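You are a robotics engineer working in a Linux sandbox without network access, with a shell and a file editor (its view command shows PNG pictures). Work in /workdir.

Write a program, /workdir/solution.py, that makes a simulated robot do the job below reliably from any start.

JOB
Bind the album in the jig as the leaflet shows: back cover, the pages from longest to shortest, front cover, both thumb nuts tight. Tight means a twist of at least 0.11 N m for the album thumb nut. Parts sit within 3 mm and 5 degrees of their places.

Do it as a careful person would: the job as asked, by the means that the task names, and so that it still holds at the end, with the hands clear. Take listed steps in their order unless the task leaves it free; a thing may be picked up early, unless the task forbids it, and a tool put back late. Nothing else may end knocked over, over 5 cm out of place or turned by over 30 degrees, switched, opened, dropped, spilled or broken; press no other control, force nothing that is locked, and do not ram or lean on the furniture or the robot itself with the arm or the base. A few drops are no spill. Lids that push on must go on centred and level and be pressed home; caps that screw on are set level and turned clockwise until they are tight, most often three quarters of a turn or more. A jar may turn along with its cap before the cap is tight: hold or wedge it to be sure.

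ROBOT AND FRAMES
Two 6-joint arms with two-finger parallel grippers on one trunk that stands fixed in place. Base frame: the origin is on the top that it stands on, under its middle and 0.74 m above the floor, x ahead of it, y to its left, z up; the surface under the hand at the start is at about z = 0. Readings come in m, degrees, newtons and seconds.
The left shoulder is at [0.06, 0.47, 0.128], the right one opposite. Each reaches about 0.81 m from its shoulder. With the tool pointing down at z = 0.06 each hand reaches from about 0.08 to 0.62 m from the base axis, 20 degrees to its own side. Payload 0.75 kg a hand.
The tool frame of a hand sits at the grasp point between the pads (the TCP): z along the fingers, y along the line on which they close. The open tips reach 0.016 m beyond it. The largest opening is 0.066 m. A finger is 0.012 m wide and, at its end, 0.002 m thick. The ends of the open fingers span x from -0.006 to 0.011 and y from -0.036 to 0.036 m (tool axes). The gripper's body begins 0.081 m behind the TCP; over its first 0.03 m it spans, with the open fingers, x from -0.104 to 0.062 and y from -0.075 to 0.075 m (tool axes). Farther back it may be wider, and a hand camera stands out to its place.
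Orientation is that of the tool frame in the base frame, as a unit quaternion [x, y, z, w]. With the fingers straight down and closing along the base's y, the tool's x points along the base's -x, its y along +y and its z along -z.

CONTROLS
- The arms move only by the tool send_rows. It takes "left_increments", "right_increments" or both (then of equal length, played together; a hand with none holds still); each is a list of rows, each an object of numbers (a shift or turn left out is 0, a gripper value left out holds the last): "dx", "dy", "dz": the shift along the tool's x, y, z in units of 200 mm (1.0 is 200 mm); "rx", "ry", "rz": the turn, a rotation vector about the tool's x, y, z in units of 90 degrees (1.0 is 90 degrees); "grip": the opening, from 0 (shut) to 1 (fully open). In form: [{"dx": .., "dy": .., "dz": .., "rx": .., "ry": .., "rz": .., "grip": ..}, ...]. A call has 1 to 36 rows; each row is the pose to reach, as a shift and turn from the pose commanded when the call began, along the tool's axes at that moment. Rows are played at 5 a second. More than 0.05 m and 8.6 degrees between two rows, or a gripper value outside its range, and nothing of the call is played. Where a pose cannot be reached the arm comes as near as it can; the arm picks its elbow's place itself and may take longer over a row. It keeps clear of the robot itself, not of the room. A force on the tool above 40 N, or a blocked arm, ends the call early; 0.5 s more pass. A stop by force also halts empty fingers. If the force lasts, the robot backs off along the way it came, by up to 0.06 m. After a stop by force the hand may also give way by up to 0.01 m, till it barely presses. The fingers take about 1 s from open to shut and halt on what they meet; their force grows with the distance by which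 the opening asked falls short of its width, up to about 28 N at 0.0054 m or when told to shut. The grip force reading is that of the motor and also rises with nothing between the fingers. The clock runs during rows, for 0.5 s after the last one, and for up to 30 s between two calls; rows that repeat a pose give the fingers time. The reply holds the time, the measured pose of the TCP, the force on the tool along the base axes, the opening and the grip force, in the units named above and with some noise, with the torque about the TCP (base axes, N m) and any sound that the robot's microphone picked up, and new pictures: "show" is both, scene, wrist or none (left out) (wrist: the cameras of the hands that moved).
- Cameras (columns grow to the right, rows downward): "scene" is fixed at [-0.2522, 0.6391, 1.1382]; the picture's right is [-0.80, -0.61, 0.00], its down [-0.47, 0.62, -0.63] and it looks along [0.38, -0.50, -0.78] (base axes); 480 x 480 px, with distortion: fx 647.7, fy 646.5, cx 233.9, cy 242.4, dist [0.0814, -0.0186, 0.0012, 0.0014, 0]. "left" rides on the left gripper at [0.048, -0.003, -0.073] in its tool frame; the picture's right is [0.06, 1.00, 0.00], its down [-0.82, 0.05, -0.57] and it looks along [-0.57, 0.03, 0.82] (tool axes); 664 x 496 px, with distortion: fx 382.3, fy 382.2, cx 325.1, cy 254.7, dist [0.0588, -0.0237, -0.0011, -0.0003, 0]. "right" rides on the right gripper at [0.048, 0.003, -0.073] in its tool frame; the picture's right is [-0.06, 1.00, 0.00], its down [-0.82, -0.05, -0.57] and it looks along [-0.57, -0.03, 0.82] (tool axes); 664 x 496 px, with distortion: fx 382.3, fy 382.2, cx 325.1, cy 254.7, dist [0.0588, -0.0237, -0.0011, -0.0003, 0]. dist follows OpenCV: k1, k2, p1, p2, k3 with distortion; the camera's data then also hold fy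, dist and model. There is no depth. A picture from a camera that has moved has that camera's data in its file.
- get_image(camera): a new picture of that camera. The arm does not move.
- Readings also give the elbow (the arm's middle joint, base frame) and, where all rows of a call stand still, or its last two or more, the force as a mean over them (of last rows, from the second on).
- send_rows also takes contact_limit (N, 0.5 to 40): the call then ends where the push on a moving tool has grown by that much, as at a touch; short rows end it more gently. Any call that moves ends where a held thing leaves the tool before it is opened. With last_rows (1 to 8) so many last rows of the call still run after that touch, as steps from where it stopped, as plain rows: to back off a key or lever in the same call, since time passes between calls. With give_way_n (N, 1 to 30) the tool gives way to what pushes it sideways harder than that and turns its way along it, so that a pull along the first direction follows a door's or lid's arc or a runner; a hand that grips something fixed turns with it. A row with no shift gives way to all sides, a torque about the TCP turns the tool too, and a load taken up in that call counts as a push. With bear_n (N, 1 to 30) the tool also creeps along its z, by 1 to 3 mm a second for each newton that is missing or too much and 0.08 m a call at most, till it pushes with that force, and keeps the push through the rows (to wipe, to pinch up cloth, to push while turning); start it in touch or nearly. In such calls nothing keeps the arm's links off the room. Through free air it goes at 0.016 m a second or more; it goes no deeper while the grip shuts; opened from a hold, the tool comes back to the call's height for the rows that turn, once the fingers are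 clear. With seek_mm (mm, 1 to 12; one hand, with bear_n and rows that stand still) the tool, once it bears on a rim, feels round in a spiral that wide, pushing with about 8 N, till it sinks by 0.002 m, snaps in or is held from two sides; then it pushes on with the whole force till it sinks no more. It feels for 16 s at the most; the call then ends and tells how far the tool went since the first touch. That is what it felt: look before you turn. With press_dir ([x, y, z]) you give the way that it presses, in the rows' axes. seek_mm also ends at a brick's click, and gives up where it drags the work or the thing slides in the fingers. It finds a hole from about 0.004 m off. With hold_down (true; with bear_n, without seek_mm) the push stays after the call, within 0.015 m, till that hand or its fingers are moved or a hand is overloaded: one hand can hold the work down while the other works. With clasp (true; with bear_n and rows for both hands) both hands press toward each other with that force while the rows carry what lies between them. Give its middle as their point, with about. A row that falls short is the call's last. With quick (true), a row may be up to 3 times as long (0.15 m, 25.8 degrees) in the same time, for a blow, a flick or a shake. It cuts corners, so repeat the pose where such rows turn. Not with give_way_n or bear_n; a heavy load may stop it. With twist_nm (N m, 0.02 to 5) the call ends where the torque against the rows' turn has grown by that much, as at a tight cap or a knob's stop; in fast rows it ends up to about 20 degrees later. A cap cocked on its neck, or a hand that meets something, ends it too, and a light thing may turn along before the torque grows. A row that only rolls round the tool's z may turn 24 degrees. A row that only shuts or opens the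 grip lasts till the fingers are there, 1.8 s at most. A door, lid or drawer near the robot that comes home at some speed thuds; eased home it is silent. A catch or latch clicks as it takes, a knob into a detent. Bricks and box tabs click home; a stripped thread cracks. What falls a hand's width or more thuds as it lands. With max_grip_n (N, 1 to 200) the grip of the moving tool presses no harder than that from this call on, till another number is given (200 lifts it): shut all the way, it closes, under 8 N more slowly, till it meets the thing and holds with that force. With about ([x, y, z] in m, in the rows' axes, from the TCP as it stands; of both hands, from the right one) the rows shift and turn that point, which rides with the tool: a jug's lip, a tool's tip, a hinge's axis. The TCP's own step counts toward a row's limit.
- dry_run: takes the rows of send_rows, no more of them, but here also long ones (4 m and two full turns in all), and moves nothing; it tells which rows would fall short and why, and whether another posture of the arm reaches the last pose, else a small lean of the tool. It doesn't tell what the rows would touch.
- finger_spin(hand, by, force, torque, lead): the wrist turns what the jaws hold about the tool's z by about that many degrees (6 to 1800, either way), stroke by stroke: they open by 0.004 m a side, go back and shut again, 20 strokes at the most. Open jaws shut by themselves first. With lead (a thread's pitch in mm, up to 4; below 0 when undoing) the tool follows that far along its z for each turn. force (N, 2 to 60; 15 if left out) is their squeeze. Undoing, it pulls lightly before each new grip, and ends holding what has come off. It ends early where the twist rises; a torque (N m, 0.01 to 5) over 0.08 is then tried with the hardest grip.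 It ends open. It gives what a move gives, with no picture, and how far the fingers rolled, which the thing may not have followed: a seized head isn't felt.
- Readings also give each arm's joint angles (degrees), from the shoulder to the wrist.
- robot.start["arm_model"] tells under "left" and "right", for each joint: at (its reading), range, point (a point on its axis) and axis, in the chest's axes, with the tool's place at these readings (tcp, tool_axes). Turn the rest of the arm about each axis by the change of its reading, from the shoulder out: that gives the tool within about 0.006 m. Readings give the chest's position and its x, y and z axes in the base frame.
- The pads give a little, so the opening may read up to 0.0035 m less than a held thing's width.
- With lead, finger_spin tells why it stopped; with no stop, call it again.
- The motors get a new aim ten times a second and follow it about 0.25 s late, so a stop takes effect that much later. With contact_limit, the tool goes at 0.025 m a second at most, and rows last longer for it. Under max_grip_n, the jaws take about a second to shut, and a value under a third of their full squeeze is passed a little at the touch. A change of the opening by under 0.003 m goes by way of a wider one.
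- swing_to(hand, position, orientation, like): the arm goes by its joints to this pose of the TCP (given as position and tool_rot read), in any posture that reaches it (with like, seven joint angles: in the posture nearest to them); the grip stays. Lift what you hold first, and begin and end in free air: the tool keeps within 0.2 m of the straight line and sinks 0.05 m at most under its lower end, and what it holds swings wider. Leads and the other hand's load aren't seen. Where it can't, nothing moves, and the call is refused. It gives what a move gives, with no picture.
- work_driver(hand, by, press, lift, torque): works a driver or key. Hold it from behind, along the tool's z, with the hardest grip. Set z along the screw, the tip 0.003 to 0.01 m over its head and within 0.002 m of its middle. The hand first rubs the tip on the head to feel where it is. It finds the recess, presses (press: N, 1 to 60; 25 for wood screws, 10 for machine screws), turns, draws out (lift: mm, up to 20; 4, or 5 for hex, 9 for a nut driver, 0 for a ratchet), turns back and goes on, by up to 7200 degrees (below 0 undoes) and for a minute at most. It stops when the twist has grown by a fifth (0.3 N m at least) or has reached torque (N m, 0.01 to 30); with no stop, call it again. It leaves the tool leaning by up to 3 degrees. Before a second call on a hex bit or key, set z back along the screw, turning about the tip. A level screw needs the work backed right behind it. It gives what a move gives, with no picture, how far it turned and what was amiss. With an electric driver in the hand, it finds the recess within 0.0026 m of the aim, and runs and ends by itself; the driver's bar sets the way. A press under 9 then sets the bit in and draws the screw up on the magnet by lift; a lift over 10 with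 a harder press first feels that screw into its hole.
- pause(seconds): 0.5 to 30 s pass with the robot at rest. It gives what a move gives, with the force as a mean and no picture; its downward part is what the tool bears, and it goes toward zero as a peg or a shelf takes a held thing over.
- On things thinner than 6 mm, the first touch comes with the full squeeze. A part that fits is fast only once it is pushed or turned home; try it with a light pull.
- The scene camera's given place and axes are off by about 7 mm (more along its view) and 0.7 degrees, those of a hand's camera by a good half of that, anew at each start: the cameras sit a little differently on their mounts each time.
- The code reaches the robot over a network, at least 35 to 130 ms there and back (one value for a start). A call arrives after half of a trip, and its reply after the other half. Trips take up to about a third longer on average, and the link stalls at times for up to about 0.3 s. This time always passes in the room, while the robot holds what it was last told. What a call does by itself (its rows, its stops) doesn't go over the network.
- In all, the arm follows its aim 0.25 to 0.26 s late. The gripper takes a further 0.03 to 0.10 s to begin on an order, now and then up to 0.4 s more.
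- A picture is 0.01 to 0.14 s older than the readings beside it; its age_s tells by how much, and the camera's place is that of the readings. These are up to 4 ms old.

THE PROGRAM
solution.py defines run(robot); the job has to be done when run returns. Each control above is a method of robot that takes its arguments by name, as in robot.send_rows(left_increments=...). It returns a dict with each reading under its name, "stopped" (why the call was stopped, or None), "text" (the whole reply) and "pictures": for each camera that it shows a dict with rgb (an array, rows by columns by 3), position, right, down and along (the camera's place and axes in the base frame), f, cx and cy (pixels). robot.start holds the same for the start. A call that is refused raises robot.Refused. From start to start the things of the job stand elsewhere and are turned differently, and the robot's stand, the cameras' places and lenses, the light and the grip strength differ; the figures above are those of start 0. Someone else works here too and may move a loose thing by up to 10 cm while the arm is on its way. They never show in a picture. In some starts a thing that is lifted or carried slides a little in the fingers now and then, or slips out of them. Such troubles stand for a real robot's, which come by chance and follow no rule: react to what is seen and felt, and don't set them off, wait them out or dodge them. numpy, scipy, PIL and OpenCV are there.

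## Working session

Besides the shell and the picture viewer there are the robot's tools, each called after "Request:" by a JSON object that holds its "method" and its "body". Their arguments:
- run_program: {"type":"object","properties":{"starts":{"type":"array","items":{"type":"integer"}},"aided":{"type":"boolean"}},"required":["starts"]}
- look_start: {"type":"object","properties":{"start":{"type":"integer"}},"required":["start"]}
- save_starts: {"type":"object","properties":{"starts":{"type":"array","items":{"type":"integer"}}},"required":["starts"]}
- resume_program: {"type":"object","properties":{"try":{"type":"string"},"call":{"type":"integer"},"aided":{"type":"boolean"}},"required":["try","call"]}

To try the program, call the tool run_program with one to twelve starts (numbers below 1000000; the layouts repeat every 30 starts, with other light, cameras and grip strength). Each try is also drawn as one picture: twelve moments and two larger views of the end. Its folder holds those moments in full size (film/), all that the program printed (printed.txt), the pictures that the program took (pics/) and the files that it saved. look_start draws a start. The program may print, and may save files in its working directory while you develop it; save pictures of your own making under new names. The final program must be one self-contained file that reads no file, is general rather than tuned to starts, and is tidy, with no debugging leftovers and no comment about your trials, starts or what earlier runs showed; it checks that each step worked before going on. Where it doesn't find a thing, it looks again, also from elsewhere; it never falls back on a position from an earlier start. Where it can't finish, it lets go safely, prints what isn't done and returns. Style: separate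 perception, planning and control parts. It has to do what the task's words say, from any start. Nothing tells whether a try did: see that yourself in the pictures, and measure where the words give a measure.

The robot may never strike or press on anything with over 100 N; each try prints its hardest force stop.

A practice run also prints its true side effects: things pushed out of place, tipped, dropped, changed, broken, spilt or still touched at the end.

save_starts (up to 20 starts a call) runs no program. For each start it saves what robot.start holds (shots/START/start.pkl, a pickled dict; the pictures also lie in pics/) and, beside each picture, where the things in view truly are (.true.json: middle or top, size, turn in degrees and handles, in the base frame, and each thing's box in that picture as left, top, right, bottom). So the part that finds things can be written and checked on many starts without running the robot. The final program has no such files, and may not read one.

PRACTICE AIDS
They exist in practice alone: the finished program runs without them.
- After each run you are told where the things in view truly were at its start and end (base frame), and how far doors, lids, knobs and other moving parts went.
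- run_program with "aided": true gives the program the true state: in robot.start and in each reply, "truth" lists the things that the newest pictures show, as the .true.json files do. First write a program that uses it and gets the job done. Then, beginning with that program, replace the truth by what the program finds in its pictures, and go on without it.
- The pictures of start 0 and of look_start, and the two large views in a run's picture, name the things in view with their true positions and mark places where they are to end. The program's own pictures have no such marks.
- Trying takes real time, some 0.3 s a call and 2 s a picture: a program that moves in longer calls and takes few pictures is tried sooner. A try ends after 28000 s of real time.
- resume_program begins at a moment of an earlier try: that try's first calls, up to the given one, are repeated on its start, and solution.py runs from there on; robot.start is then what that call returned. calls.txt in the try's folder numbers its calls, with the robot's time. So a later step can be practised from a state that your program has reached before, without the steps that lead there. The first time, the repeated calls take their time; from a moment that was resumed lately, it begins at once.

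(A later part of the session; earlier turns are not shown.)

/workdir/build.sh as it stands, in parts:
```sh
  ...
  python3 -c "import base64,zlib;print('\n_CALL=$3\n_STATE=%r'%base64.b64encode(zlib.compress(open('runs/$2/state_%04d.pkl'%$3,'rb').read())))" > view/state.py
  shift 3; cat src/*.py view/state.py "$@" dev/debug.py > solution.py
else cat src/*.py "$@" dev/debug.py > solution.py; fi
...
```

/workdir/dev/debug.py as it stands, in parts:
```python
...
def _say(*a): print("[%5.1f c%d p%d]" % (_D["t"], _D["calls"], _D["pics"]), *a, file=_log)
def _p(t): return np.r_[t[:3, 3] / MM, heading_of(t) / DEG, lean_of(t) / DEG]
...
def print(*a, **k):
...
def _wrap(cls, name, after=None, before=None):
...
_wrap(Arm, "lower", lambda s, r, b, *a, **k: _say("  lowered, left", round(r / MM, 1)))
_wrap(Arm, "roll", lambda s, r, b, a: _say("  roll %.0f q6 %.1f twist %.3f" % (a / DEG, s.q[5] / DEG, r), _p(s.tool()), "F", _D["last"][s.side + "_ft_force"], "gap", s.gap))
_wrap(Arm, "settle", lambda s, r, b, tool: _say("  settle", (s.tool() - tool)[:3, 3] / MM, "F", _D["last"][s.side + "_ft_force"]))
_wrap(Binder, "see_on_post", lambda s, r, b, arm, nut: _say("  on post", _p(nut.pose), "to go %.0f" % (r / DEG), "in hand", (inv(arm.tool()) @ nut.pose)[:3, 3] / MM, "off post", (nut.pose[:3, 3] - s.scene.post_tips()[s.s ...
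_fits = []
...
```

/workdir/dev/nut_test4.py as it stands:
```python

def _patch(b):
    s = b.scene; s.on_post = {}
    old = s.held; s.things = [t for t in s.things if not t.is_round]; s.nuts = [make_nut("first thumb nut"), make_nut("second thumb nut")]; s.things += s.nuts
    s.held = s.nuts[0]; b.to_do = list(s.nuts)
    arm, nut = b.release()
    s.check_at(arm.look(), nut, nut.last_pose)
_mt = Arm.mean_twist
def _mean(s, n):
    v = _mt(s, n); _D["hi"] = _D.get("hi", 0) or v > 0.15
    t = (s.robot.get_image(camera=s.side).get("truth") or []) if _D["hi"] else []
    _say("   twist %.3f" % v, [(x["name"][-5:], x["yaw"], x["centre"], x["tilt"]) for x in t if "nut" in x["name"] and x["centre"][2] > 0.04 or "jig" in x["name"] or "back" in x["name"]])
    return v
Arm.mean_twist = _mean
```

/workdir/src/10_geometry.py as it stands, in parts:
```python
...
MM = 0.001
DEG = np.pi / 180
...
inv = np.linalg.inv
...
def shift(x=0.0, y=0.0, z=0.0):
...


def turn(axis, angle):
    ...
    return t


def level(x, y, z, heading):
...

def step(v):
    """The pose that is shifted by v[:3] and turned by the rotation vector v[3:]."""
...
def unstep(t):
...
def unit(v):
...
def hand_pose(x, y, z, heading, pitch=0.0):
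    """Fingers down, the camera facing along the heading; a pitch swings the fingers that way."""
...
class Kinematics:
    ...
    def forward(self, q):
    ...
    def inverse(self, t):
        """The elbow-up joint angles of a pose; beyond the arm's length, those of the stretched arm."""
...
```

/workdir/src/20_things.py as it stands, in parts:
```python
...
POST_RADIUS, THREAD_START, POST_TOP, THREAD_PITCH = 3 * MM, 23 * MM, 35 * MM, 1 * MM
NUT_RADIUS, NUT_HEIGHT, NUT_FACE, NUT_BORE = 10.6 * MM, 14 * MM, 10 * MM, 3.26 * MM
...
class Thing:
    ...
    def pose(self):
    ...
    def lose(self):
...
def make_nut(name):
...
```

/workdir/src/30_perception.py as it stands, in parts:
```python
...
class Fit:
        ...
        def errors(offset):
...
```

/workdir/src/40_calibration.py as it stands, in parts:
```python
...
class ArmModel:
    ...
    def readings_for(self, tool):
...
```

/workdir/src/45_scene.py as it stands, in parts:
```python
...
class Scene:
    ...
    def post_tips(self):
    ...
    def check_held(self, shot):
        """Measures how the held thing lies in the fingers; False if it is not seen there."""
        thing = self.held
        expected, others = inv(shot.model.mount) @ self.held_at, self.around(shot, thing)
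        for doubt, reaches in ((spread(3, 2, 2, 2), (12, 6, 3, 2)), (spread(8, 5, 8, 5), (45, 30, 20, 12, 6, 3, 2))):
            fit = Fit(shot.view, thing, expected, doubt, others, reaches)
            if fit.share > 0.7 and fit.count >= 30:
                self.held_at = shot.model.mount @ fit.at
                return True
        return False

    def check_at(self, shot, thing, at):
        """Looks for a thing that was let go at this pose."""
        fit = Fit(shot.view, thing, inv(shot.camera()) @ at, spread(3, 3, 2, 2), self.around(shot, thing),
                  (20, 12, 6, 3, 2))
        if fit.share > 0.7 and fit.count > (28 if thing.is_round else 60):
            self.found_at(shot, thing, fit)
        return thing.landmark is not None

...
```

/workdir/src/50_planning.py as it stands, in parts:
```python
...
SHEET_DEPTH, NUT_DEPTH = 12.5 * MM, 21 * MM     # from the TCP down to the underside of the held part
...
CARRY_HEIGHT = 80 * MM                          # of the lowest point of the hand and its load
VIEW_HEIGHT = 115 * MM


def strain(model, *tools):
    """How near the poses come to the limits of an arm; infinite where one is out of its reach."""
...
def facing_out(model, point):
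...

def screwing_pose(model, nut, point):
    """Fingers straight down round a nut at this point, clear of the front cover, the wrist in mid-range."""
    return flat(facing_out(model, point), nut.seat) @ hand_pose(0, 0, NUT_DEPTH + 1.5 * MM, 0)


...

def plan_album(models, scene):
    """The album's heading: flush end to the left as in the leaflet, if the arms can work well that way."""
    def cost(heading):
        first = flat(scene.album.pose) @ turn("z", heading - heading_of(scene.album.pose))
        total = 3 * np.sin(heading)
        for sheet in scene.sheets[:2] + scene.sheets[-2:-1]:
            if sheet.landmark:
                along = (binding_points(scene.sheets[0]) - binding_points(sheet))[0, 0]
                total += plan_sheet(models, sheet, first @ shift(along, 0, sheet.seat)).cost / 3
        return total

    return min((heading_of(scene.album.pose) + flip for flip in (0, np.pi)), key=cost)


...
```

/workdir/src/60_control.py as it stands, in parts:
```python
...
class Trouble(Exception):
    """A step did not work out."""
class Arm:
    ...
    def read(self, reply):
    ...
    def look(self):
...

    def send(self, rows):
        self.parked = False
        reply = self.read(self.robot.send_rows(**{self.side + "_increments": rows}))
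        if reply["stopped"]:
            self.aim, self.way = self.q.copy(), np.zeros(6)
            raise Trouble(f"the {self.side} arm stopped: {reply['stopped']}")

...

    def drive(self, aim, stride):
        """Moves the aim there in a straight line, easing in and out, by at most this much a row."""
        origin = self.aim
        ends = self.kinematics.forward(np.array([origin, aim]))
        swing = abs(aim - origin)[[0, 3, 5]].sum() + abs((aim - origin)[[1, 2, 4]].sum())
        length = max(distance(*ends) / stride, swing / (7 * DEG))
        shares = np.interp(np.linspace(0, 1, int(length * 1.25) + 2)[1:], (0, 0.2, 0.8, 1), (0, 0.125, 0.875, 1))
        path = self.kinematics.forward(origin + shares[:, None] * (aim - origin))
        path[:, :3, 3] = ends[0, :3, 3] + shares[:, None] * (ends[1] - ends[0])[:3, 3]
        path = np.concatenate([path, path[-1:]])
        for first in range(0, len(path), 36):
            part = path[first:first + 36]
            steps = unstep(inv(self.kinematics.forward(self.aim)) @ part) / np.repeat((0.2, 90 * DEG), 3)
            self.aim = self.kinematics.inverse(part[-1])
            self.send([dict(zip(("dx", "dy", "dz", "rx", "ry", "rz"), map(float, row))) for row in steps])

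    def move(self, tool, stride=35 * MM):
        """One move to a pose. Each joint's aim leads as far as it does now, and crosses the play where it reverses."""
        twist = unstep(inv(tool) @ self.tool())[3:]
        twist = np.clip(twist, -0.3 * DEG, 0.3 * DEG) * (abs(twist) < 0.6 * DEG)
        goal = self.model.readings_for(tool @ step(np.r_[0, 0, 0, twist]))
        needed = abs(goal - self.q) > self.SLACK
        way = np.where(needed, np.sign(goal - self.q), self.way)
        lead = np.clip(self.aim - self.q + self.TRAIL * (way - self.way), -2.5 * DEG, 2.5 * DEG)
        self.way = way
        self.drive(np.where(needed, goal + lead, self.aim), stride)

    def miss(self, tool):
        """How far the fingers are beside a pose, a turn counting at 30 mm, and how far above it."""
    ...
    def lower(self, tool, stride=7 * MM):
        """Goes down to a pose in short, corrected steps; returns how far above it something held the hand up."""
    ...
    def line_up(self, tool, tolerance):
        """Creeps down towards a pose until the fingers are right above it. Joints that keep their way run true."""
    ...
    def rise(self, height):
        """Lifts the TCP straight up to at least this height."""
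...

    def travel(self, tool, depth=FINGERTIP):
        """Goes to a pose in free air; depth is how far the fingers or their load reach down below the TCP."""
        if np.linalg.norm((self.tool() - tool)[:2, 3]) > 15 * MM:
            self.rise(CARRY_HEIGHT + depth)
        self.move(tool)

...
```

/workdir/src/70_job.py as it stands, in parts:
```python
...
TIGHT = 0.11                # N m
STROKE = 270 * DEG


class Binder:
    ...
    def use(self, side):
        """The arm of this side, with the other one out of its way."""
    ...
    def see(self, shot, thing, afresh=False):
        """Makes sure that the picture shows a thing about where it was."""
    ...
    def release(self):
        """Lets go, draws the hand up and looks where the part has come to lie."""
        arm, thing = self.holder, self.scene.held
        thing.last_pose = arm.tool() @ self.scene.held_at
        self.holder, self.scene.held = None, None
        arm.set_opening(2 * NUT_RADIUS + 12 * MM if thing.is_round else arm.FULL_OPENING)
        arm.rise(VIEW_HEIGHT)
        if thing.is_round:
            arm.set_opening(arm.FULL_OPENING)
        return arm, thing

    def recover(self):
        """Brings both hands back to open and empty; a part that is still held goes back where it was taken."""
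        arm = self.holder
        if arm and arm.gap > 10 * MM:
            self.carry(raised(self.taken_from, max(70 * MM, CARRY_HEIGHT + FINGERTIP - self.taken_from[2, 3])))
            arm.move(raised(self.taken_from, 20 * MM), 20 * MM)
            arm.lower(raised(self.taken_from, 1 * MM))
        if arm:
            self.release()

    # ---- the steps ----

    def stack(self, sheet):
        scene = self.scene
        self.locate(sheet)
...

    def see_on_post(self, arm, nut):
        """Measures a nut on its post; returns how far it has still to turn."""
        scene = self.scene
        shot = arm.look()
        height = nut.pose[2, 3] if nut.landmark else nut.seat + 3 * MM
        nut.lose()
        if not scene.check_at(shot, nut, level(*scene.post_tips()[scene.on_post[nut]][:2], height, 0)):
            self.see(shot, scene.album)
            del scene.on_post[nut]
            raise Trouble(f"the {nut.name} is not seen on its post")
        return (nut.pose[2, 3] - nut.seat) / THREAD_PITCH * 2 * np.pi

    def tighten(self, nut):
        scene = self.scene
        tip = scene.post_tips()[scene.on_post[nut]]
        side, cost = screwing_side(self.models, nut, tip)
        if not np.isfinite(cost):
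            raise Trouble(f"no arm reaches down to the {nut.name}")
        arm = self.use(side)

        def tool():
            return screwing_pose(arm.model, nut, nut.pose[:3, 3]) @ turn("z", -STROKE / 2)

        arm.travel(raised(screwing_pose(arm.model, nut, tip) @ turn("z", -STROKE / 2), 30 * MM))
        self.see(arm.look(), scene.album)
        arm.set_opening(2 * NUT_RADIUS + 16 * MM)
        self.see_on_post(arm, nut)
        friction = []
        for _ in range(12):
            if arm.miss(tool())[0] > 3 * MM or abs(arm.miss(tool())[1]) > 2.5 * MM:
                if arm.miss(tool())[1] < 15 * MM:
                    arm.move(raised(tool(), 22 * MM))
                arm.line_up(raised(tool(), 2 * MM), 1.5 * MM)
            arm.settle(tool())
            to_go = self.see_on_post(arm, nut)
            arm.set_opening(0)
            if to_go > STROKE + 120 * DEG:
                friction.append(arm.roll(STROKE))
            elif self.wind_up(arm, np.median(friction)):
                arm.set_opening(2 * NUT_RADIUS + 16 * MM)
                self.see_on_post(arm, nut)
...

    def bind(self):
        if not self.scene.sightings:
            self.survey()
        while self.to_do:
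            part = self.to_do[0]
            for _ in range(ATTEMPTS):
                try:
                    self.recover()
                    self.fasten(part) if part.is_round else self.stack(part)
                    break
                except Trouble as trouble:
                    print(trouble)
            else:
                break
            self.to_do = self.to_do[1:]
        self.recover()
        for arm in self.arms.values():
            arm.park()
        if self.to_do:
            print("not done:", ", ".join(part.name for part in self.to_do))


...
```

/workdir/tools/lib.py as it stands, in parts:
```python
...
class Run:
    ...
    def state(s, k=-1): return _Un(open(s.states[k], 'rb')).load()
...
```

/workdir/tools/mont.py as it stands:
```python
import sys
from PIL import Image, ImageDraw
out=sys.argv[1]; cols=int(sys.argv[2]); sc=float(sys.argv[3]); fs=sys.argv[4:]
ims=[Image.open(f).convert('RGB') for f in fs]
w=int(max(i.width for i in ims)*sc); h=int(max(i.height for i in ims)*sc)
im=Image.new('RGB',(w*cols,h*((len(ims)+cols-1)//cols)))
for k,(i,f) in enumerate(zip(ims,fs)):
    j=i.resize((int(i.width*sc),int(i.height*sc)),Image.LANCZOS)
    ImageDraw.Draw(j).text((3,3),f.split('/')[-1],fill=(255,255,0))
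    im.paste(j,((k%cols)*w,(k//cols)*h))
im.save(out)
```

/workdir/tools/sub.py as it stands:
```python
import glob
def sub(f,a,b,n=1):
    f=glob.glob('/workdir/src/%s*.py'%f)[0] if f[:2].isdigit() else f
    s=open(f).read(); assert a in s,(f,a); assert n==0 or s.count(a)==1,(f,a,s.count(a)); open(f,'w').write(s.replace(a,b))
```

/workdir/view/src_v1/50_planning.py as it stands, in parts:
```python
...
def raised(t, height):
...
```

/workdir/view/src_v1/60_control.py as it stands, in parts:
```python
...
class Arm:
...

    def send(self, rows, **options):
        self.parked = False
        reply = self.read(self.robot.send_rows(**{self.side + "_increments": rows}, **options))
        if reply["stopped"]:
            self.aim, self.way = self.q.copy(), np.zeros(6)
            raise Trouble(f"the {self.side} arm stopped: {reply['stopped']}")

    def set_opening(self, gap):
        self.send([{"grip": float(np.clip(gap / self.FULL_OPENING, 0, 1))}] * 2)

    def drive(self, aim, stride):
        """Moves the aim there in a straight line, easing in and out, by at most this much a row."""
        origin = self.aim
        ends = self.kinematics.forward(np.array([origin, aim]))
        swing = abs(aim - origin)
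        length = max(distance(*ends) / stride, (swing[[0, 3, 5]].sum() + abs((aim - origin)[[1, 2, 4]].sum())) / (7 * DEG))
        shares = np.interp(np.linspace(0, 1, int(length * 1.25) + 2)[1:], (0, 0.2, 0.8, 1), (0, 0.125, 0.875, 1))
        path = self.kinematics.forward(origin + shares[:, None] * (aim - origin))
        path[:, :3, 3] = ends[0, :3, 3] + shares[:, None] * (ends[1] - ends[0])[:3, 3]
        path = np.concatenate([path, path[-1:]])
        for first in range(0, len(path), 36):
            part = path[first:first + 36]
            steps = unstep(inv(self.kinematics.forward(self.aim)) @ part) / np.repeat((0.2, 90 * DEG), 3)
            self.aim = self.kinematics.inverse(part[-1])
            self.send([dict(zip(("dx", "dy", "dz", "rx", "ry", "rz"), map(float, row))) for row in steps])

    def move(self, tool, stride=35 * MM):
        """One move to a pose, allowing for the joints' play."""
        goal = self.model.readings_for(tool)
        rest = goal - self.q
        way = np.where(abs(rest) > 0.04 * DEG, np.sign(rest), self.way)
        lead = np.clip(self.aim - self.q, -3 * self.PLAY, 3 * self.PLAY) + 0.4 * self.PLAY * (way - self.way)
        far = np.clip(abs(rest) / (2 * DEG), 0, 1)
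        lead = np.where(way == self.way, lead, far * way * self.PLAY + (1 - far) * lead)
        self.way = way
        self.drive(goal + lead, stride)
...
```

```bash
cd /workdir && python3 - <<'E'
import sys,re; sys.path.insert(0,'tools')
from sub import sub
s=open('src/60_control.py').read()
a=s.index('    def send(self, rows):'); b=s.index('    def drive(self, aim, stride):')
s=s[:a]+'''    def send(self, rows, **options):
        """Plays the rows; True if a limit on the twist ended them."""
        self.parked = False
        stopped = self.read(self.robot.send_rows(**{self.side + "_increments": rows}, **options))["stopped"]
        if stopped:
            self.aim, self.way = self.q.copy(), np.zeros(6)
            if "twist_nm" not in options or not ("twist" in stopped or "torque" in stopped):
                raise Trouble(f"the {self.side} arm stopped: {stopped}")
        return bool(stopped)

    def follow(self, path, **options):
        """Leads the aim through up to 36 poses."""
        steps = inv(self.kinematics.forward(self.aim)) @ path
        rows = unstep(steps)
        for before, row in zip(rows, rows[1:]):
            if before[3:] @ row[3:] < -1:
                row[3:] -= 2 * np.pi * unit(row[3:])
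        self.aim = self.kinematics.inverse(path[-1])
        rows /= np.repeat((0.2, 90 * DEG), 3)
        return self.send([dict(zip(("dx", "dy", "dz", "rx", "ry", "rz"), map(float, row))) for row in rows], **options)

    def set_opening(self, gap):
        self.send([{"grip": float(np.clip(gap / self.FULL_OPENING, 0, 1))}] * 2)

    def screw(self, centre, angle, pace, pitch=0.0, **options):
        """Turns the hand clockwise round a point between the fingers, by this pace a row, and follows a thread."""
        hub = self.kinematics.forward(self.q) @ step(self.model.errors[11:]) @ shift(*centre)
        count = int(abs(angle) / pace) + 1
        angles = np.r_[np.arange(1, count + 1) / count, 1] * angle
        spiral = turn("z", angles) @ pose(pos=np.outer(angles, (0, 0, pitch / (2 * np.pi))))
        at_ease = self.kinematics.forward(self.aim - self.TRAIL * self.way)
        self.way = np.r_[np.zeros(5), np.sign(angle) * self.kinematics.sense[5]]
        return self.follow(hub @ spiral @ inv(hub) @ at_ease, quick=bool(pace > 8 * DEG), **options)

'''+s[b:]
a=s.index('        for first in range(0, len(path), 36):'); b=s.index('    def move(self')
s=s[:a]+'''        for first in range(0, len(path), 36):
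            self.follow(path[first:first + 36])

'''+s[b:]
open('src/60_control.py','w').write(s)

s=open('src/70_job.py').read()
a=s.index('    def see_on_post('); b=s.index('    def bind(self)')
s=s[:a]+'''    def see_on_post(self, arm, nut):
        """Measures a nut on its post; returns how far it is above its seat."""
        scene = self.scene
        shot = arm.look()
        height = nut.pose[2, 3] if nut.landmark else nut.seat + 3 * MM
        nut.lose()
        if not scene.check_at(shot, nut, level(*scene.post_tips()[scene.on_post[nut]][:2], height, 0)):
            self.see(shot, scene.album)
            del scene.on_post[nut]
            raise Trouble(f"the {nut.name} is not seen on its post")
        return nut.pose[2, 3] - nut.seat

    def grip_on_post(self, arm, nut, tolerance):
        """Shuts the fingers on a nut on its post; returns how far it is above its seat, and its middle in the hand."""
        for _ in range(3):
            tool = screwing_pose(arm.model, nut.pose[:3, 3])
            beside, above = arm.miss(tool)
            if beside > tolerance or abs(above) > 2.5 * MM:
                arm.rise(tool[2, 3] + 20 * MM)
                arm.line_up(raised(tool, 1 * MM), 1.2 * MM)
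                arm.lower(tool)
            height = self.see_on_post(arm, nut)
            x, y, _ = (inv(arm.tool()) @ nut.pose)[:3, 3]
            if np.hypot(x - NUT_AHEAD, y) < tolerance + 1 * MM:
                arm.set_opening(0)
                if not abs(arm.gap - 2 * NUT_RADIUS) < 4 * MM:
                    raise Trouble(f"the fingers did not close on the {nut.name}")
                return height, (x, 0, 0)
        raise Trouble(f"the fingers do not get round the {nut.name}")

    def tighten(self, nut):
        """Screws a nut down stroke by stroke until it meets the cover, then proves it tight with a fresh grip."""
        scene = self.scene
        tip = scene.post_tips()[scene.on_post[nut]]
        side, cost = screwing_side(self.models, tip)
        if not np.isfinite(cost):
            raise Trouble(f"no arm reaches down to the {nut.name}")
        arm = self.use(side)
        arm.travel(raised(screwing_pose(arm.model, tip), 22 * MM))
        self.see(arm.look(), scene.album)
        arm.set_opening(NUT_OPENING)
        self.see_on_post(arm, nut)
        seated, proof = False, 1.8 * TIGHT
        for _ in range(14):
            height, middle = self.grip_on_post(arm, nut, 1.5 * MM if seated else 2.5 * MM)
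            before = arm.q[5]
            if seated:
                held = arm.screw(middle, 50 * DEG, 3 * DEG, THREAD_PITCH, twist_nm=proof)
                proof = max(0.8 * proof, 1.15 * TIGHT)
            else:
                pace = 23 * DEG if height > 2 * MM else 12 * DEG
                held = arm.screw(middle, STROKE, pace, THREAD_PITCH, twist_nm=TIGHT)
            arm.set_opening(NUT_OPENING)
            if seated and held and height < 2 * MM:
                arm.rise(VIEW_HEIGHT)
                return
            seated = held and not seated
            arm.screw(middle, -abs(arm.q[5] - before), 23 * DEG)
        raise Trouble(f"the {nut.name} does not get tight")

'''+s[b:]
s=s.replace('STROKE = 270 * DEG\n','NUT_OPENING = 2 * NUT_RADIUS + 14 * MM\n')
s=s.replace('''        arm.set_opening(2 * NUT_RADIUS + 12 * MM if thing.is_round else arm.FULL_OPENING)
        arm.rise(VIEW_HEIGHT)
        if thing.is_round:
            arm.set_opening(arm.FULL_OPENING)
        return arm, thing
''','''        arm.withdraw(NUT_OPENING if thing.is_round else arm.FULL_OPENING)
''')
s=s.replace('''        """Lets go, draws the hand up and looks where the part has come to lie."""''','''        """Lets go and draws the hand up."""''')
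s=s.replace('''        if arm:
            self.release()
''','''        if arm:
            self.release()
        for arm in self.arms.values():
            if arm.gap < arm.FULL_OPENING - 5 * MM:
                arm.withdraw(NUT_OPENING)
''')
s=s.replace('''            arm.set_opening(NUT_OPENING)
            if seated and held and height < 2 * MM:
                arm.rise(VIEW_HEIGHT)
                return
''','''            if seated and held and height < 2 * MM:
                arm.withdraw(NUT_OPENING)
                return
            arm.set_opening(NUT_OPENING)
''')
open('src/70_job.py','w').write(s)

sub('60','''    def travel(self, tool''','''    def withdraw(self, gap):
        """Opens the fingers this far, draws them up and then opens them fully."""
        self.set_opening(gap)
        self.rise(VIEW_HEIGHT)
        if gap < self.FULL_OPENING:
            self.set_opening(self.FULL_OPENING)

    def travel(self, tool''')
s=open('src/50_planning.py').read()
a=s.index('def screwing_pose('); b=s.index('def plan_album(')
s=s[:a]+'''def screwing_pose(model, point):
    """Fingers straight down round a nut that stands at this point, the wrist turned back for a stroke."""
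    return facing_out(model, point) @ hand_pose(0, 0, NUT_DEPTH + 1.5 * MM, STROKE / 2) @ shift(x=-NUT_AHEAD)


def screwing_side(models, tip):
    """The arm that reaches best to screw a nut down on the post with this tip, and its strain."""
    tools = {side: screwing_pose(model, tip) for side, model in models.items()}
    return min((strain(models[side], raised(tool, -10 * MM), raised(tool, 22 * MM)), side)
               for side, tool in tools.items())[::-1]


'''+s[b:]
s=s.replace('''VIEW_HEIGHT = 115 * MM
''','''VIEW_HEIGHT = 115 * MM
NUT_AHEAD = 1.5 * MM                            # along the tool's x: towards the middle of the pads
STROKE = 310 * DEG
''')
open('src/50_planning.py','w').write(s)
sub('45','fit.share > 0.7 and fit.count >= 30:','fit.share > 0.7 and fit.count >= (20 if thing.is_round else 30):')
sub('45','''        if fit.share > 0.7 and fit.count > (28 if thing.is_round else 60):''','''        if (fit.share > 0.6 and fit.count > 25) if thing.is_round else (fit.share > 0.72 and fit.count > 60):''')
sub('dev/debug.py','''_wrap(Arm, "roll", lambda s, r, b, a: _say("  roll %.0f q6 %.1f twist %.3f" % (a / DEG, s.q[5] / DEG, r), _p(s.tool()), "F", _D["last"][s.side + "_ft_force"], "gap", s.gap))''',
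 '''_wrap(Arm, "screw", lambda s, r, b, c, a, *x, **k: _say("  screw %.0f q6 %.1f twist %.3f" % (a / DEG, s.q[5] / DEG, s.twist), r, _p(s.tool()), "F", _D["last"][s.side + "_ft_force"], "gap", s.gap))''')
sub('dev/debug.py','''"to go %.0f" % (r / DEG)''','''"height %.1f" % (r / MM)''')
open('dev/nut_test5.py','w').write('''

def _patch(b):
    s = b.scene; s.on_post = {}
    s.things = [t for t in s.things if not t.is_round]; old = s.nuts; s.nuts = [make_nut("first thumb nut"), make_nut("second thumb nut")]; s.things += s.nuts
    for o, n in zip(old, s.nuts): n.landmark = o.landmark
    s.held = s.nuts[0]; b.to_do = list(s.nuts) + s.nuts[:1]
    arm, nut = b.holder, s.held
    b.release()
    s.check_at(arm.look(), nut, nut.last_pose)
_sc = Arm.screw
def _screw(s, c, a, *x, **k):
    def show():
        t = s.robot.get_image(camera=s.side).get("truth") or []
        _say("   truth", [(x["name"][-5:], x["yaw"], x["centre"], x["tilt"]) for x in t if "nut" in x["name"] and x["centre"][2] > 0.04 or "jig" in x["name"]])
    if 0 < a < 1: show()
    r = _sc(s, c, a, *x, **k)
    if r or 0 < a < 1: show()
    return r
Arm.screw = _screw
''')
E
./build.sh resume 018_start19 478 dev/nut_test5.py; python3 - <<'E'
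exec(open('/workdir/tools/lib.py').read())
b=Run('023').state(0)
arm=b.arms['right']
t=screwing_pose(arm.model,np.array([0.307,-0.075,0.053])); print(arm.model.readings_for(t)/DEG, arm.kinematics.sense, strain(arm.model,t))
arm.q=arm.aim=arm.model.readings_for(t)
class R:
    def send_rows(s,**k): print(np.array([list(r.values()) for r in k['right_increments']])*[200,200,200,90,90,90]); raise SystemExit
arm.robot=R(); arm.screw((0.0015,0,0),STROKE,23*DEG,0.001)
E
```

```text
1653 solution.py
[  58.13   25.14   84.53   -0.17   71.37 -156.53] [1. 1. 1. 1. 1. 1.] 0.06822658634650879
[[ -2.53   0.85   6.69  -0.11  -1.11  22.56]
 [ -2.57  -0.55   6.74   0.08  -1.28  44.7 ]
 [ -2.09  -1.86   6.79   0.27  -1.43  66.84]
 [ -1.14  -2.89   6.85   0.48  -1.56  88.99]
 [  0.12  -3.49   6.9    0.69  -1.65 111.13]
 [  1.51  -3.57   6.96   0.91  -1.71 133.27]
 [  2.83  -3.11   7.03   1.15  -1.73 155.41]
 [  3.88  -2.2    7.1    1.4   -1.7  177.56]
 [  4.51  -0.95   7.17   1.67  -1.61 199.7 ]
 [  4.63   0.44   7.24   1.97  -1.42 221.84]
 [  4.21   1.77   7.31   2.32  -1.09 243.98]
 [  3.32   2.84   7.38   2.74  -0.54 266.12]
 [  2.09   3.5    7.44   3.3    0.44 288.26]
 [  0.7    3.65   7.51   4.17   2.39 310.38]
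 [  0.7    3.65   7.51   4.17   2.39 310.38]]
```

Request:
{"method": "resume_program", "body": {"try": "018_start19", "call": 478, "aided": true}}

```text
start 19: the program ran to its end; ended at 1853 s after 418 calls; force stops 0; side effects: none; picture: runs/024_start19/film.png
truly, at the start (base frame, m): binding jig middle [0.285, -0.08, 0.013], turned -90.0 degrees; album back cover middle [0.31, 0.097, 0.034], turned -6.0 degrees; album page middle [0.324, -0.398, 0.018], turned -4.0 degrees; album page middle [0.334, -0.246, 0.018], turned -4.0 degrees; album page middle [0.335, 0.323, 0.018], turned -6.0 degrees; album page middle [0.319, -0.473, 0.018], turned -4.0 degrees; album page middle [0.329, -0.322, 0.018], turned -4.0 degrees; album page middle [0.318, 0.172, 0.018], turned -6.0 degrees; album front cover middle [0.326, 0.248, 0.018], turned -6.0 degrees; album thumb nut middle [0.193, 0.148, 0.013], turned -96.0 degrees; album thumb nut middle [0.21, -0.276, 0.013], turned -94.0 degrees; second album board middle [0.302, -0.358, 0.008], turned -94.0 degrees; album leaflet middle [0.567, -0.065, 0.133], turned -87.0 degrees; first album board middle [0.297, 0.213, 0.008], turned -96.0 degrees
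truly, at the end (base frame, m): binding jig middle [0.285, -0.08, 0.013], turned -90.0 degrees; album back cover middle [0.246, -0.082, 0.035], turned -123.0 degrees; album page middle [0.25, -0.079, 0.024], turned -123.0 degrees; album page middle [0.252, -0.075, 0.028], turned -123.0 degrees; album page middle [0.255, -0.072, 0.032], turned -122.0 degrees; album page middle [0.258, -0.067, 0.036], turned -123.0 degrees; album page middle [0.259, -0.062, 0.039], turned -123.0 degrees; album page middle [0.261, -0.057, 0.043], turned -123.0 degrees; album front cover middle [0.262, -0.054, 0.046], turned -122.0 degrees; album thumb nut middle [0.193, 0.148, 0.013], turned -96.0 degrees; album thumb nut middle [0.26, -0.09, 0.054], turned -152.0 degrees; second album board middle [0.301, -0.357, 0.008], turned -94.0 degrees; first album board middle [0.297, 0.213, 0.008], turned -96.0 degrees
the front cover is not seen where it was
the front cover is not seen where it was
the front cover is not seen where it was
the front cover is not found
the front cover is not found
the front cover is not found
the front cover is not found
not done: first thumb nut, second thumb nut, first thumb nut
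```

```bash
cd /workdir; grep -v "fit \|noticed\|posts \|check_at\|opening\|move\|lowered" runs/024_start19/log.txt | cut -c1-250 | sed -n 1,120p
```

```text
[679.2 c483 p1] STEP first thumb nut
[689.7 c489 p3]   on post [307.85 -75.2   54.27   0.1    3.8 ] height 6.6 in hand [ 2.87 -1.51 44.57] off post [ 0.02  0.18 -2.92]
[696.3 c496 p4]   on post [307.88 -75.26  54.3    0.1    1.23] height 6.6 in hand [ 1.29  0.6  21.16] off post [ 0.05  0.11 -2.88]
[704.2 c498 p4]   screw 310 q6 152.4 twist 0.095 False [307.14 -77.61  75.52  83.51   1.19] F [3.3, 3.9, 2.8] gap 0.021
[709.3 c500 p4]   screw -309 q6 -155.1 twist -0.129 False [309.72 -74.94  72.14  31.65   0.93] F [4.3, 6.4, -0.6] gap 0.0358
[717.2 c508 p5]   on post [306.95 -76.44  56.16   0.07   0.7 ] height 8.5 in hand [-0.17  0.74 21.  ] off post [-0.88 -1.06 -1.03]
[725.1 c510 p5]   screw 310 q6 152.5 twist 0.098 False [307.72 -76.12  75.55  83.51   0.54] F [2.9, 7.0, 1.3] gap 0.02
[731.0 c512 p5]   screw -309 q6 -155.3 twist -0.070 False [311.03 -75.76  76.46  31.65   0.63] F [3.2, 4.5, 0.0] gap 0.0354
[738.0 c519 p6]   on post [307.5  -77.04  55.21  -0.13   1.02] height 7.5 in hand [ 1.56  0.61 22.23] off post [-0.33 -1.67 -1.98]
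[744.9 c521 p6]   screw 310 q6 152.3 twist 0.108 False [308.63 -78.53  76.45  83.51   0.54] F [3.3, 5.3, 0.5] gap 0.0204
[750.0 c523 p6]   screw -309 q6 -155.7 twist -0.061 False [306.93 -76.95  72.33  32.12   0.63] F [3.1, 4.8, -2.1] gap 0.0356
[758.1 c531 p7]   on post [309.08 -78.56  55.08   0.2    1.18] height 7.4 in hand [ 2.07  2.49 21.48] off post [ 1.25 -3.18 -2.11]
[763.0 c533 p7]   screw 310 q6 152.5 twist 0.127 False [308.21 -78.1   75.55  83.84   0.78] F [3.9, 7.9, 2.3] gap 0.021
[768.9 c535 p7]   screw -309 q6 -155.2 twist -0.089 False [307.5  -77.41  70.52  32.27   1.5 ] F [4.7, 8.2, -0.7] gap 0.035
[776.3 c542 p8]   on post [308.32 -77.67  53.74  -0.13   2.21] height 6.0 in hand [ 1.25  0.7  24.51] off post [ 0.5  -2.3  -3.44]
[782.6 c544 p8]   screw 310 q6 152.7 twist 0.147 False [307.83 -78.12  76.84  83.1    0.65] F [3.1, 5.7, 1.6] gap 0.0206
[788.1 c546 p8]   screw -309 q6 -155.0 twist -0.090 False [309.34 -77.35  72.24  31.29   0.59] F [4.4, 8.7, -0.6] gap 0.0356
[796.0 c554 p9]   on post [307.76 -77.38  53.54  -0.12   1.64] height 5.8 in hand [ 2.4  -1.42 21.49] off post [-0.06 -2.01 -3.64]
[803.7 c556 p9]   screw 310 q6 152.8 twist 0.140 False [306.93 -80.6   73.61  83.19   1.33] F [1.8, 3.4, -0.8] gap 0.0206
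[808.9 c558 p9]   screw -309 q6 -154.7 twist -0.084 False [307.4  -78.    71.71  31.65   1.61] F [1.2, 3.7, -1.4] gap 0.0351
[817.5 c567 p10]   on post [307.54 -79.14  52.85   0.02   1.26] height 5.2 in hand [ 0.4   1.27 23.88] off post [-0.29 -3.77 -4.33]
[824.8 c569 p10]   screw 310 q6 152.3 twist 0.158 False [307.24 -79.32  75.53  83.51   0.87] F [3.6, 5.3, -0.5] gap 0.0206
[830.8 c571 p10]   screw -309 q6 -155.7 twist -0.062 False [309.63 -76.95  74.34  32.12   0.94] F [3.0, 3.8, -1.0] gap 0.0352
[839.1 c579 p11]   on post [307.81 -79.78  53.2    0.08   0.57] height 5.5 in hand [ 2.47  0.74 21.41] off post [-0.02 -4.41 -3.98]
[842.1 c581 p11] send_rows {'quick': True, 'twist_nm': 0.11} STOPPED stopped in row 3 (right hand): the torque grew by the amount asked; the commanded pose is now the measured one
[842.1 c581 p11]    TEXT ['stopped in row 3 (right hand): the torque grew by the amount asked; the commanded pose is now the measured one']
[842.1 c582 p12]    truth [('g jig', -90.0, [0.285, -0.08, 0.013], 0), ('b nut', -115.0, [0.295, -0.078, 0.058], 10)]
[842.1 c582 p12]   screw 310 q6 -108.5 twist -0.103 True [300.42 -76.76  74.01 -14.33   0.69] F [1.4, 3.4, 0.9] gap 0.0201
[844.7 c584 p12]   screw -48 q6 -156.0 twist -0.111 False [301.7  -78.71  74.11  33.32   1.16] F [1.6, 2.3, 0.6] gap 0.0354
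[852.1 c591 p13]   find front cover pic 13 False
[852.1 c591 p13] PRINT the front cover is not seen where it was
[869.3 c597 p14]   find front cover pic 14 [281.77 -47.49  44.69 -98.02   0.01]
[869.3 c597 p14] STEP first thumb nut
[887.6 c603 p16]   on post [298.   -80.27  53.12   0.11   1.93] height 5.4 in hand [-2.43  1.39 49.55] off post [ 2.26  0.82 -4.12]
[894.2 c610 p17]   on post [298.03 -80.22  53.04  -0.06   2.01] height 5.3 in hand [ 2.36 -0.61 22.49] off post [ 2.29  0.87 -4.2 ]
[896.7 c612 p17] send_rows {'quick': True, 'twist_nm': 0.11} STOPPED stopped in row 3 (right hand): the torque grew by the amount asked; the commanded pose is now the measured one
[896.7 c612 p17]    TEXT ['stopped in row 3 (right hand): the torque grew by the amount asked; the commanded pose is now the measured one']
[896.7 c613 p18]    truth [('g jig', -90.0, [0.285, -0.08, 0.013], 0), ('b nut', -128.0, [0.29, -0.084, 0.057], 2)]
[896.7 c613 p18]   screw 310 q6 -131.0 twist -0.320 True [295.27 -82.37  75.31   8.18   0.33] F [0.1, -1.1, -1.0] gap 0.0201
[899.0 c615 p18]   screw -25 q6 -156.1 twist -0.120 False [294.83 -81.53  74.81  33.33   0.23] F [-0.3, -1.2, 0.2] gap 0.0353
[907.1 c623 p19]   on post [294.72 -82.27  51.74   0.03   1.49] height 4.0 in hand [-1.78 -0.43 22.18] off post [-1.02 -1.18 -5.5 ]
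[914.1 c630 p20]   on post [294.37 -82.48  51.45  -0.13   0.89] height 3.8 in hand [ 0.33 -0.13 22.96] off post [-1.37 -1.39 -5.78]
[915.4 c632 p21]    truth [('g jig', -90.0, [0.285, -0.08, 0.013], 0), ('b nut', -128.0, [0.291, -0.084, 0.057], 2)]
[918.5 c633 p21] send_rows {'quick': False, 'twist_nm': 0.198} STOPPED stopped in row 7 (right hand): the torque grew by the amount asked; the commanded pose is now the measured one
[918.5 c633 p21]    TEXT ['stopped in row 7 (right hand): the torque grew by the amount asked; the commanded pose is now the measured one']
[918.5 c634 p22]    truth [('g jig', -90.0, [0.285, -0.08, 0.013], 0), ('b nut', -144.0, [0.29, -0.087, 0.057], 2)]
[918.5 c634 p22]   screw 50 q6 -138.4 twist -0.162 True [293.58 -84.94  74.08  15.69   0.73] F [-1.5, -2.2, -1.4] gap 0.0204
[920.6 c636 p22]   screw -18 q6 -156.3 twist -0.100 False [294.13 -84.02  73.8   33.58   0.51] F [1.8, 4.3, 0.5] gap 0.0355
[921.7 c638 p23]   on post [292.65 -85.37  50.45   0.14   1.92] height 2.8 in hand [-1.66  0.02 23.26] off post [-3.09 -4.28 -6.79]
[924.5 c640 p23] send_rows {'quick': True, 'twist_nm': 0.11} STOPPED stopped in row 3 (right hand): the torque grew by the amount asked; the commanded pose is now the measured one
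[924.5 c640 p23]    TEXT ['stopped in row 3 (right hand): the torque grew by the amount asked; the commanded pose is now the measured one']
[924.5 c641 p24]    truth [('g jig', -90.0, [0.285, -0.08, 0.013], 0), ('b nut', -159.0, [0.28, -0.086, 0.056], 1)]
[924.5 c641 p24]   screw 310 q6 -105.2 twist -0.173 True [291.07 -86.68  71.83 -17.68   1.27] F [0.9, 0.8, -0.5] gap 0.0173
[927.0 c643 p24]   screw -51 q6 -156.1 twist -0.169 False [289.93 -85.6   72.06  33.72   1.21] F [-1.9, -3.1, -0.8] gap 0.0352
[935.9 c652 p25]   find front cover pic 25 False
[935.9 c652 p25] PRINT the front cover is not seen where it was
[953.5 c658 p26]   find front cover pic 26 [ 286.52  -52.32   44.68 -129.85    0.01]
[953.5 c658 p26] STEP first thumb nut
[970.8 c664 p28]   on post [282.97 -87.03  50.04  -0.05   0.68] height 2.3 in hand [ 2.77 -1.44 49.11] off post [ 0.17  0.28 -7.12]
[978.1 c672 p29]   on post [283.04 -87.25  49.75  -0.     0.29] height 2.1 in hand [ 1.34 -0.27 23.48] off post [ 0.25  0.05 -7.41]
[980.7 c674 p29] send_rows {'quick': True, 'twist_nm': 0.11} STOPPED stopped in row 3 (right hand): the torque grew by the amount asked; the commanded pose is now the measured one
[980.7 c674 p29]    TEXT ['stopped in row 3 (right hand): the torque grew by the amount asked; the commanded pose is now the measured one']
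[980.7 c675 p30]    truth [('g jig', -90.0, [0.285, -0.08, 0.013], 0), ('b nut', -155.0, [0.272, -0.089, 0.055], 0)]
[980.7 c675 p30]   screw 310 q6 -140.7 twist -0.159 True [278.76 -87.26  72.91  19.29   0.14] F [-0.7, -1.9, -1.2] gap 0.0203
[982.8 c677 p30]   screw -15 q6 -156.3 twist -0.080 False [278.92 -85.83  72.93  34.78   0.35] F [1.5, 4.0, 0.6] gap 0.0352
[991.0 c685 p31]   find front cover pic 31 False
[991.0 c685 p31] PRINT the front cover is not seen where it was
[1009.8 c691 p32]   find front cover pic 32 False
[1022.7 c694 p33]   find front cover pic 33 False
[1036.4 c697 p34]   find front cover pic 34 False
[1054.8 c701 p35]   find front cover pic 35 False
[1066.7 c704 p36]   find front cover pic 36 False
[1079.1 c707 p37]   find front cover pic 37 False
[1097.1 c711 p38]   find front cover pic 38 False
[1107.7 c714 p39]   find front cover pic 39 False
[1121.9 c717 p40]   find front cover pic 40 False
[1136.1 c720 p41]   find front cover pic 41 False
[1149.8 c723 p42]   find front cover pic 42 False
[1162.6 c727 p43]   find front cover pic 43 False
[1173.2 c730 p44]   find front cover pic 44 False
[1185.9 c733 p45]   find front cover pic 45 False
[1200.9 c736 p46]   find front cover pic 46 False
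[1213.9 c739 p47]   find front cover pic 47 False
[1213.9 c739 p47] PRINT the front cover is not found
[1225.8 c743 p48]   find front cover pic 48 False
[1236.2 c746 p49]   find front cover pic 49 False
[1250.5 c749 p50]   find front cover pic 50 False
[1267.4 c753 p51]   find front cover pic 51 False
[1279.0 c756 p52]   find front cover pic 52 False
[1291.0 c759 p53]   find front cover pic 53 False
[1307.8 c763 p54]   find front cover pic 54 False
[1318.4 c766 p55]   find front cover pic 55 False
[1331.3 c769 p56]   find front cover pic 56 False
[1346.7 c772 p57]   find front cover pic 57 False
[1361.2 c775 p58]   find front cover pic 58 False
[1374.0 c779 p59]   find front cover pic 59 False
[1383.8 c782 p60]   find front cover pic 60 False
[1396.6 c785 p61]   find front cover pic 61 False
[1411.2 c788 p62]   find front cover pic 62 False
[1423.5 c791 p63]   find front cover pic 63 False
[1423.5 c791 p63] PRINT the front cover is not found
[1435.0 c795 p64]   find front cover pic 64 False
[1447.6 c798 p65]   find front cover pic 65 False
[1462.0 c801 p66]   find front cover pic 66 False
[1478.3 c805 p67]   find front cover pic 67 False
[1490.6 c808 p68]   find front cover pic 68 False
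[1503.3 c811 p69]   find front cover pic 69 False
[1520.3 c815 p70]   find front cover pic 70 False
[1530.6 c818 p71]   find front cover pic 71 False
[1543.5 c821 p72]   find front cover pic 72 False
[1559.3 c824 p73]   find front cover pic 73 False
[1574.8 c827 p74]   find front cover pic 74 False
[1587.7 c831 p75]   find front cover pic 75 False
[1598.8 c834 p76]   find front cover pic 76 False
[1612.5 c837 p77]   find front cover pic 77 False
[1628.1 c840 p78]   find front cover pic 78 False
[1641.3 c843 p79]   find front cover pic 79 False
[1641.3 c843 p79] PRINT the front cover is not found
[1652.7 c847 p80]   find front cover pic 80 False
[1663.9 c850 p81]   find front cover pic 81 False
```

```bash
cd /workdir && grep -v "fit \|noticed\|posts \|check_at\|lowered" runs/024_start19/log.txt | cut -c1-190 | sed -n 1,48p; python3 tools/mont.py view/m.png 3 0.7 runs/024_start19/fit_0{04,05,07,11,13,17}.jpg; grep -n "^49[6-9]\|^50[0-1]" runs/024_start19/calls.txt | cut -c1-300
```

```text
[675.0 c479 p0]   opening r 35 -> 0.0354 0.1
[676.8 c480 p0]   move r to [ 307.25  -76.37  115.   -121.98    0.22] err [-1.1  -1.13 -9.07  0.03  0.92 -0.14] F [0.7, 0.6, -3.8]
[678.1 c481 p0]   opening r 66 -> 0.0658 0.1
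[679.2 c483 p1] STEP first thumb nut
[685.9 c484 p1]   move r to [306.37 -76.13 101.69  32.91   0.  ] err [ 0.3  -1.43 -1.73 -0.27 -0.31  0.21] F [1.5, 3.7, 1.2]
[688.7 c487 p2]   opening r 35 -> 0.0356 0.0
[689.7 c489 p3]   on post [307.85 -75.2   54.27   0.1    3.8 ] height 6.6 in hand [ 2.87 -1.51 44.57] off post [ 0.02  0.18 -2.92]
[691.0 c490 p3]   move r to [306.59 -76.01  93.5   32.89   0.  ] err [ 0.74  0.    3.08 -0.06  0.11  0.06] F [0.2, 0.4, 1.7]
[692.2 c491 p3]   move r to [306.59 -76.01  89.67  32.89   0.  ] err [ 0.43  0.12  0.7  -0.09  0.22  0.05] F [1.0, 1.2, 2.7]
[693.1 c492 p3]   move r to [306.59 -76.01  86.57  32.89   0.  ] err [ 0.23  0.12 -0.2  -0.08  0.22  0.05] F [0.8, 0.6, 2.7]
[694.1 c493 p3]   move r to [306.59 -76.01  82.77  32.89   0.  ] err [-0.57 -0.17  0.8  -0.08  0.22 -0.1 ] F [0.4, 0.8, 1.5]
[695.2 c494 p3]   move r to [306.59 -76.01  76.77  32.89   0.  ] err [-0.06  0.64 -1.11 -0.05  0.11 -0.1 ] F [0.3, 0.9, 2.5]
[696.3 c496 p4]   on post [307.88 -75.26  54.3    0.1    1.23] height 6.6 in hand [ 1.29  0.6  21.16] off post [ 0.05  0.11 -2.88]
[697.8 c497 p4]   opening r 0 -> 0.021 32.8
[704.2 c498 p4]   screw 310 q6 152.4 twist 0.095 False [307.14 -77.61  75.52  83.51   1.19] F [3.3, 3.9, 2.8] gap 0.021
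[705.7 c499 p4]   opening r 35 -> 0.0358 0.0
[709.3 c500 p4]   screw -309 q6 -155.1 twist -0.129 False [309.72 -74.94  72.14  31.65   0.93] F [4.3, 6.4, -0.6] gap 0.0358
[710.6 c501 p4]   move r to [309.72 -74.94  96.8   31.65   0.93] err [-1.61  1.16  1.36  0.13 -0.08 -0.35] F [0.4, 0.3, -3.9]
[711.8 c502 p4]   move r to [306.62 -76.08  93.04  32.88   0.  ] err [-1.79 -0.21 -0.19 -0.26 -0.42  0.05] F [4.5, 8.6, -0.6]
[713.1 c503 p4]   move r to [306.62 -76.08  87.83  32.88   0.  ] err [-0.48 -1.02  0.13  0.04 -0.22  0.15] F [-2.1, -1.4, 1.0]
[714.1 c504 p4]   move r to [306.62 -76.08  82.8   32.88   0.  ] err [ 0.33 -0.72  1.25  0.07 -0.33  0.15] F [-0.7, 0.1, 1.6]
[715.0 c505 p4]   move r to [306.62 -76.08  82.8   32.88   0.  ] err [ 0.62  0.88  0.36  0.23 -0.05  0.04] F [0.5, 1.4, 3.4]
[716.1 c506 p4]   move r to [306.62 -76.08  76.8   32.88   0.  ] err [0.32 0.49 0.86 0.2  0.06 0.04] F [-0.3, 0.6, 3.3]
[717.2 c508 p5]   on post [306.95 -76.44  56.16   0.07   0.7 ] height 8.5 in hand [-0.17  0.74 21.  ] off post [-0.88 -1.06 -1.03]
[718.7 c509 p5]   opening r 0 -> 0.0208 33.1
[725.1 c510 p5]   screw 310 q6 152.5 twist 0.098 False [307.72 -76.12  75.55  83.51   0.54] F [2.9, 7.0, 1.3] gap 0.02
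[727.5 c511 p5]   opening r 35 -> 0.0354 0.0
[731.0 c512 p5]   screw -309 q6 -155.3 twist -0.070 False [311.03 -75.76  76.46  31.65   0.63] F [3.2, 4.5, 0.0] gap 0.0354
[732.4 c513 p5]   move r to [311.03 -75.76  98.66  31.65   0.63] err [-1.3  -1.23 -0.99 -0.17 -0.28  0.01] F [1.2, 0.4, -3.8]
[733.7 c514 p5]   move r to [305.69 -77.25  91.16  32.9    0.  ] err [-0.66  0.56  0.1  -0.1  -0.14 -0.19] F [4.3, 7.1, -0.9]
[735.1 c515 p5]   move r to [305.69 -77.25  84.66  32.9    0.  ] err [ 0.16  0.25  0.4   0.22 -0.05 -0.19] F [-0.4, -0.3, 1.5]
[736.0 c516 p5]   move r to [305.69 -77.25  78.66  32.9    0.  ] err [ 0.46  0.36  1.3   0.11 -0.08 -0.19] F [-0.1, 0.9, 2.7]
[737.0 c517 p5]   move r to [305.69 -77.25  78.66  32.9    0.  ] err [ 0.26  0.06 -1.01  0.22 -0.05 -0.19] F [-0.6, 1.3, 3.0]
[738.0 c519 p6]   on post [307.5  -77.04  55.21  -0.13   1.02] height 7.5 in hand [ 1.56  0.61 22.23] off post [-0.33 -1.67 -1.98]
[739.3 c520 p6]   opening r 0 -> 0.0208 33.1
[744.9 c521 p6]   screw 310 q6 152.3 twist 0.108 False [308.63 -78.53  76.45  83.51   0.54] F [3.3, 5.3, 0.5] gap 0.0204
[746.4 c522 p6]   opening r 35 -> 0.0356 0.1
[750.0 c523 p6]   screw -309 q6 -155.7 twist -0.061 False [306.93 -76.95  72.33  32.12   0.63] F [3.1, 4.8, -2.1] gap 0.0356
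[751.3 c524 p6]   move r to [306.93 -76.95  97.71  32.12   0.63] err [-0.6  -0.85  0.85  0.1   0.03 -0.13] F [0.3, 0.0, -4.8]
[752.7 c525 p6]   move r to [306.24 -77.85  93.61  32.81   0.  ] err [-0.02 -0.63  0.86 -0.38  0.02  0.55] F [1.3, 2.6, 2.2]
[753.6 c526 p6]   move r to [306.24 -77.85  89.08  32.81   0.  ] err [-0.52 -0.82  1.27 -0.38  0.02  0.55] F [-0.1, -0.9, 2.0]
[754.8 c527 p6]   move r to [306.24 -77.85  83.71  32.81   0.  ] err [ 0.88  1.07  0.87 -0.14  0.44 -0.04] F [0.2, 1.2, 3.1]
[755.7 c528 p6]   move r to [306.24 -77.85  83.08  32.81   0.  ] err [ 0.28  0.28  1.18 -0.42  0.13 -0.18] F [-0.1, 1.6, 0.0]
[757.1 c529 p6]   move r to [306.24 -77.85  77.71  32.81   0.  ] err [-0.31  0.38 -0.86 -0.16  0.08 -0.4 ] F [0.2, 0.5, 2.1]
[758.1 c531 p7]   on post [309.08 -78.56  55.08   0.2    1.18] height 7.4 in hand [ 2.07  2.49 21.48] off post [ 1.25 -3.18 -2.11]
[759.4 c532 p7]   opening r 0 -> 0.021 33.1
[763.0 c533 p7]   screw 310 q6 152.5 twist 0.127 False [308.21 -78.1   75.55  83.84   0.78] F [3.9, 7.9, 2.3] gap 0.021
[765.4 c534 p7]   opening r 35 -> 0.035 0.0
496:496 696.3 s get_image
497:497 697.8 s send_rows
498:498 704.2 s send_rows
499:499 705.7 s send_rows
500:500 709.3 s send_rows
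501:501 710.6 s send_rows
```

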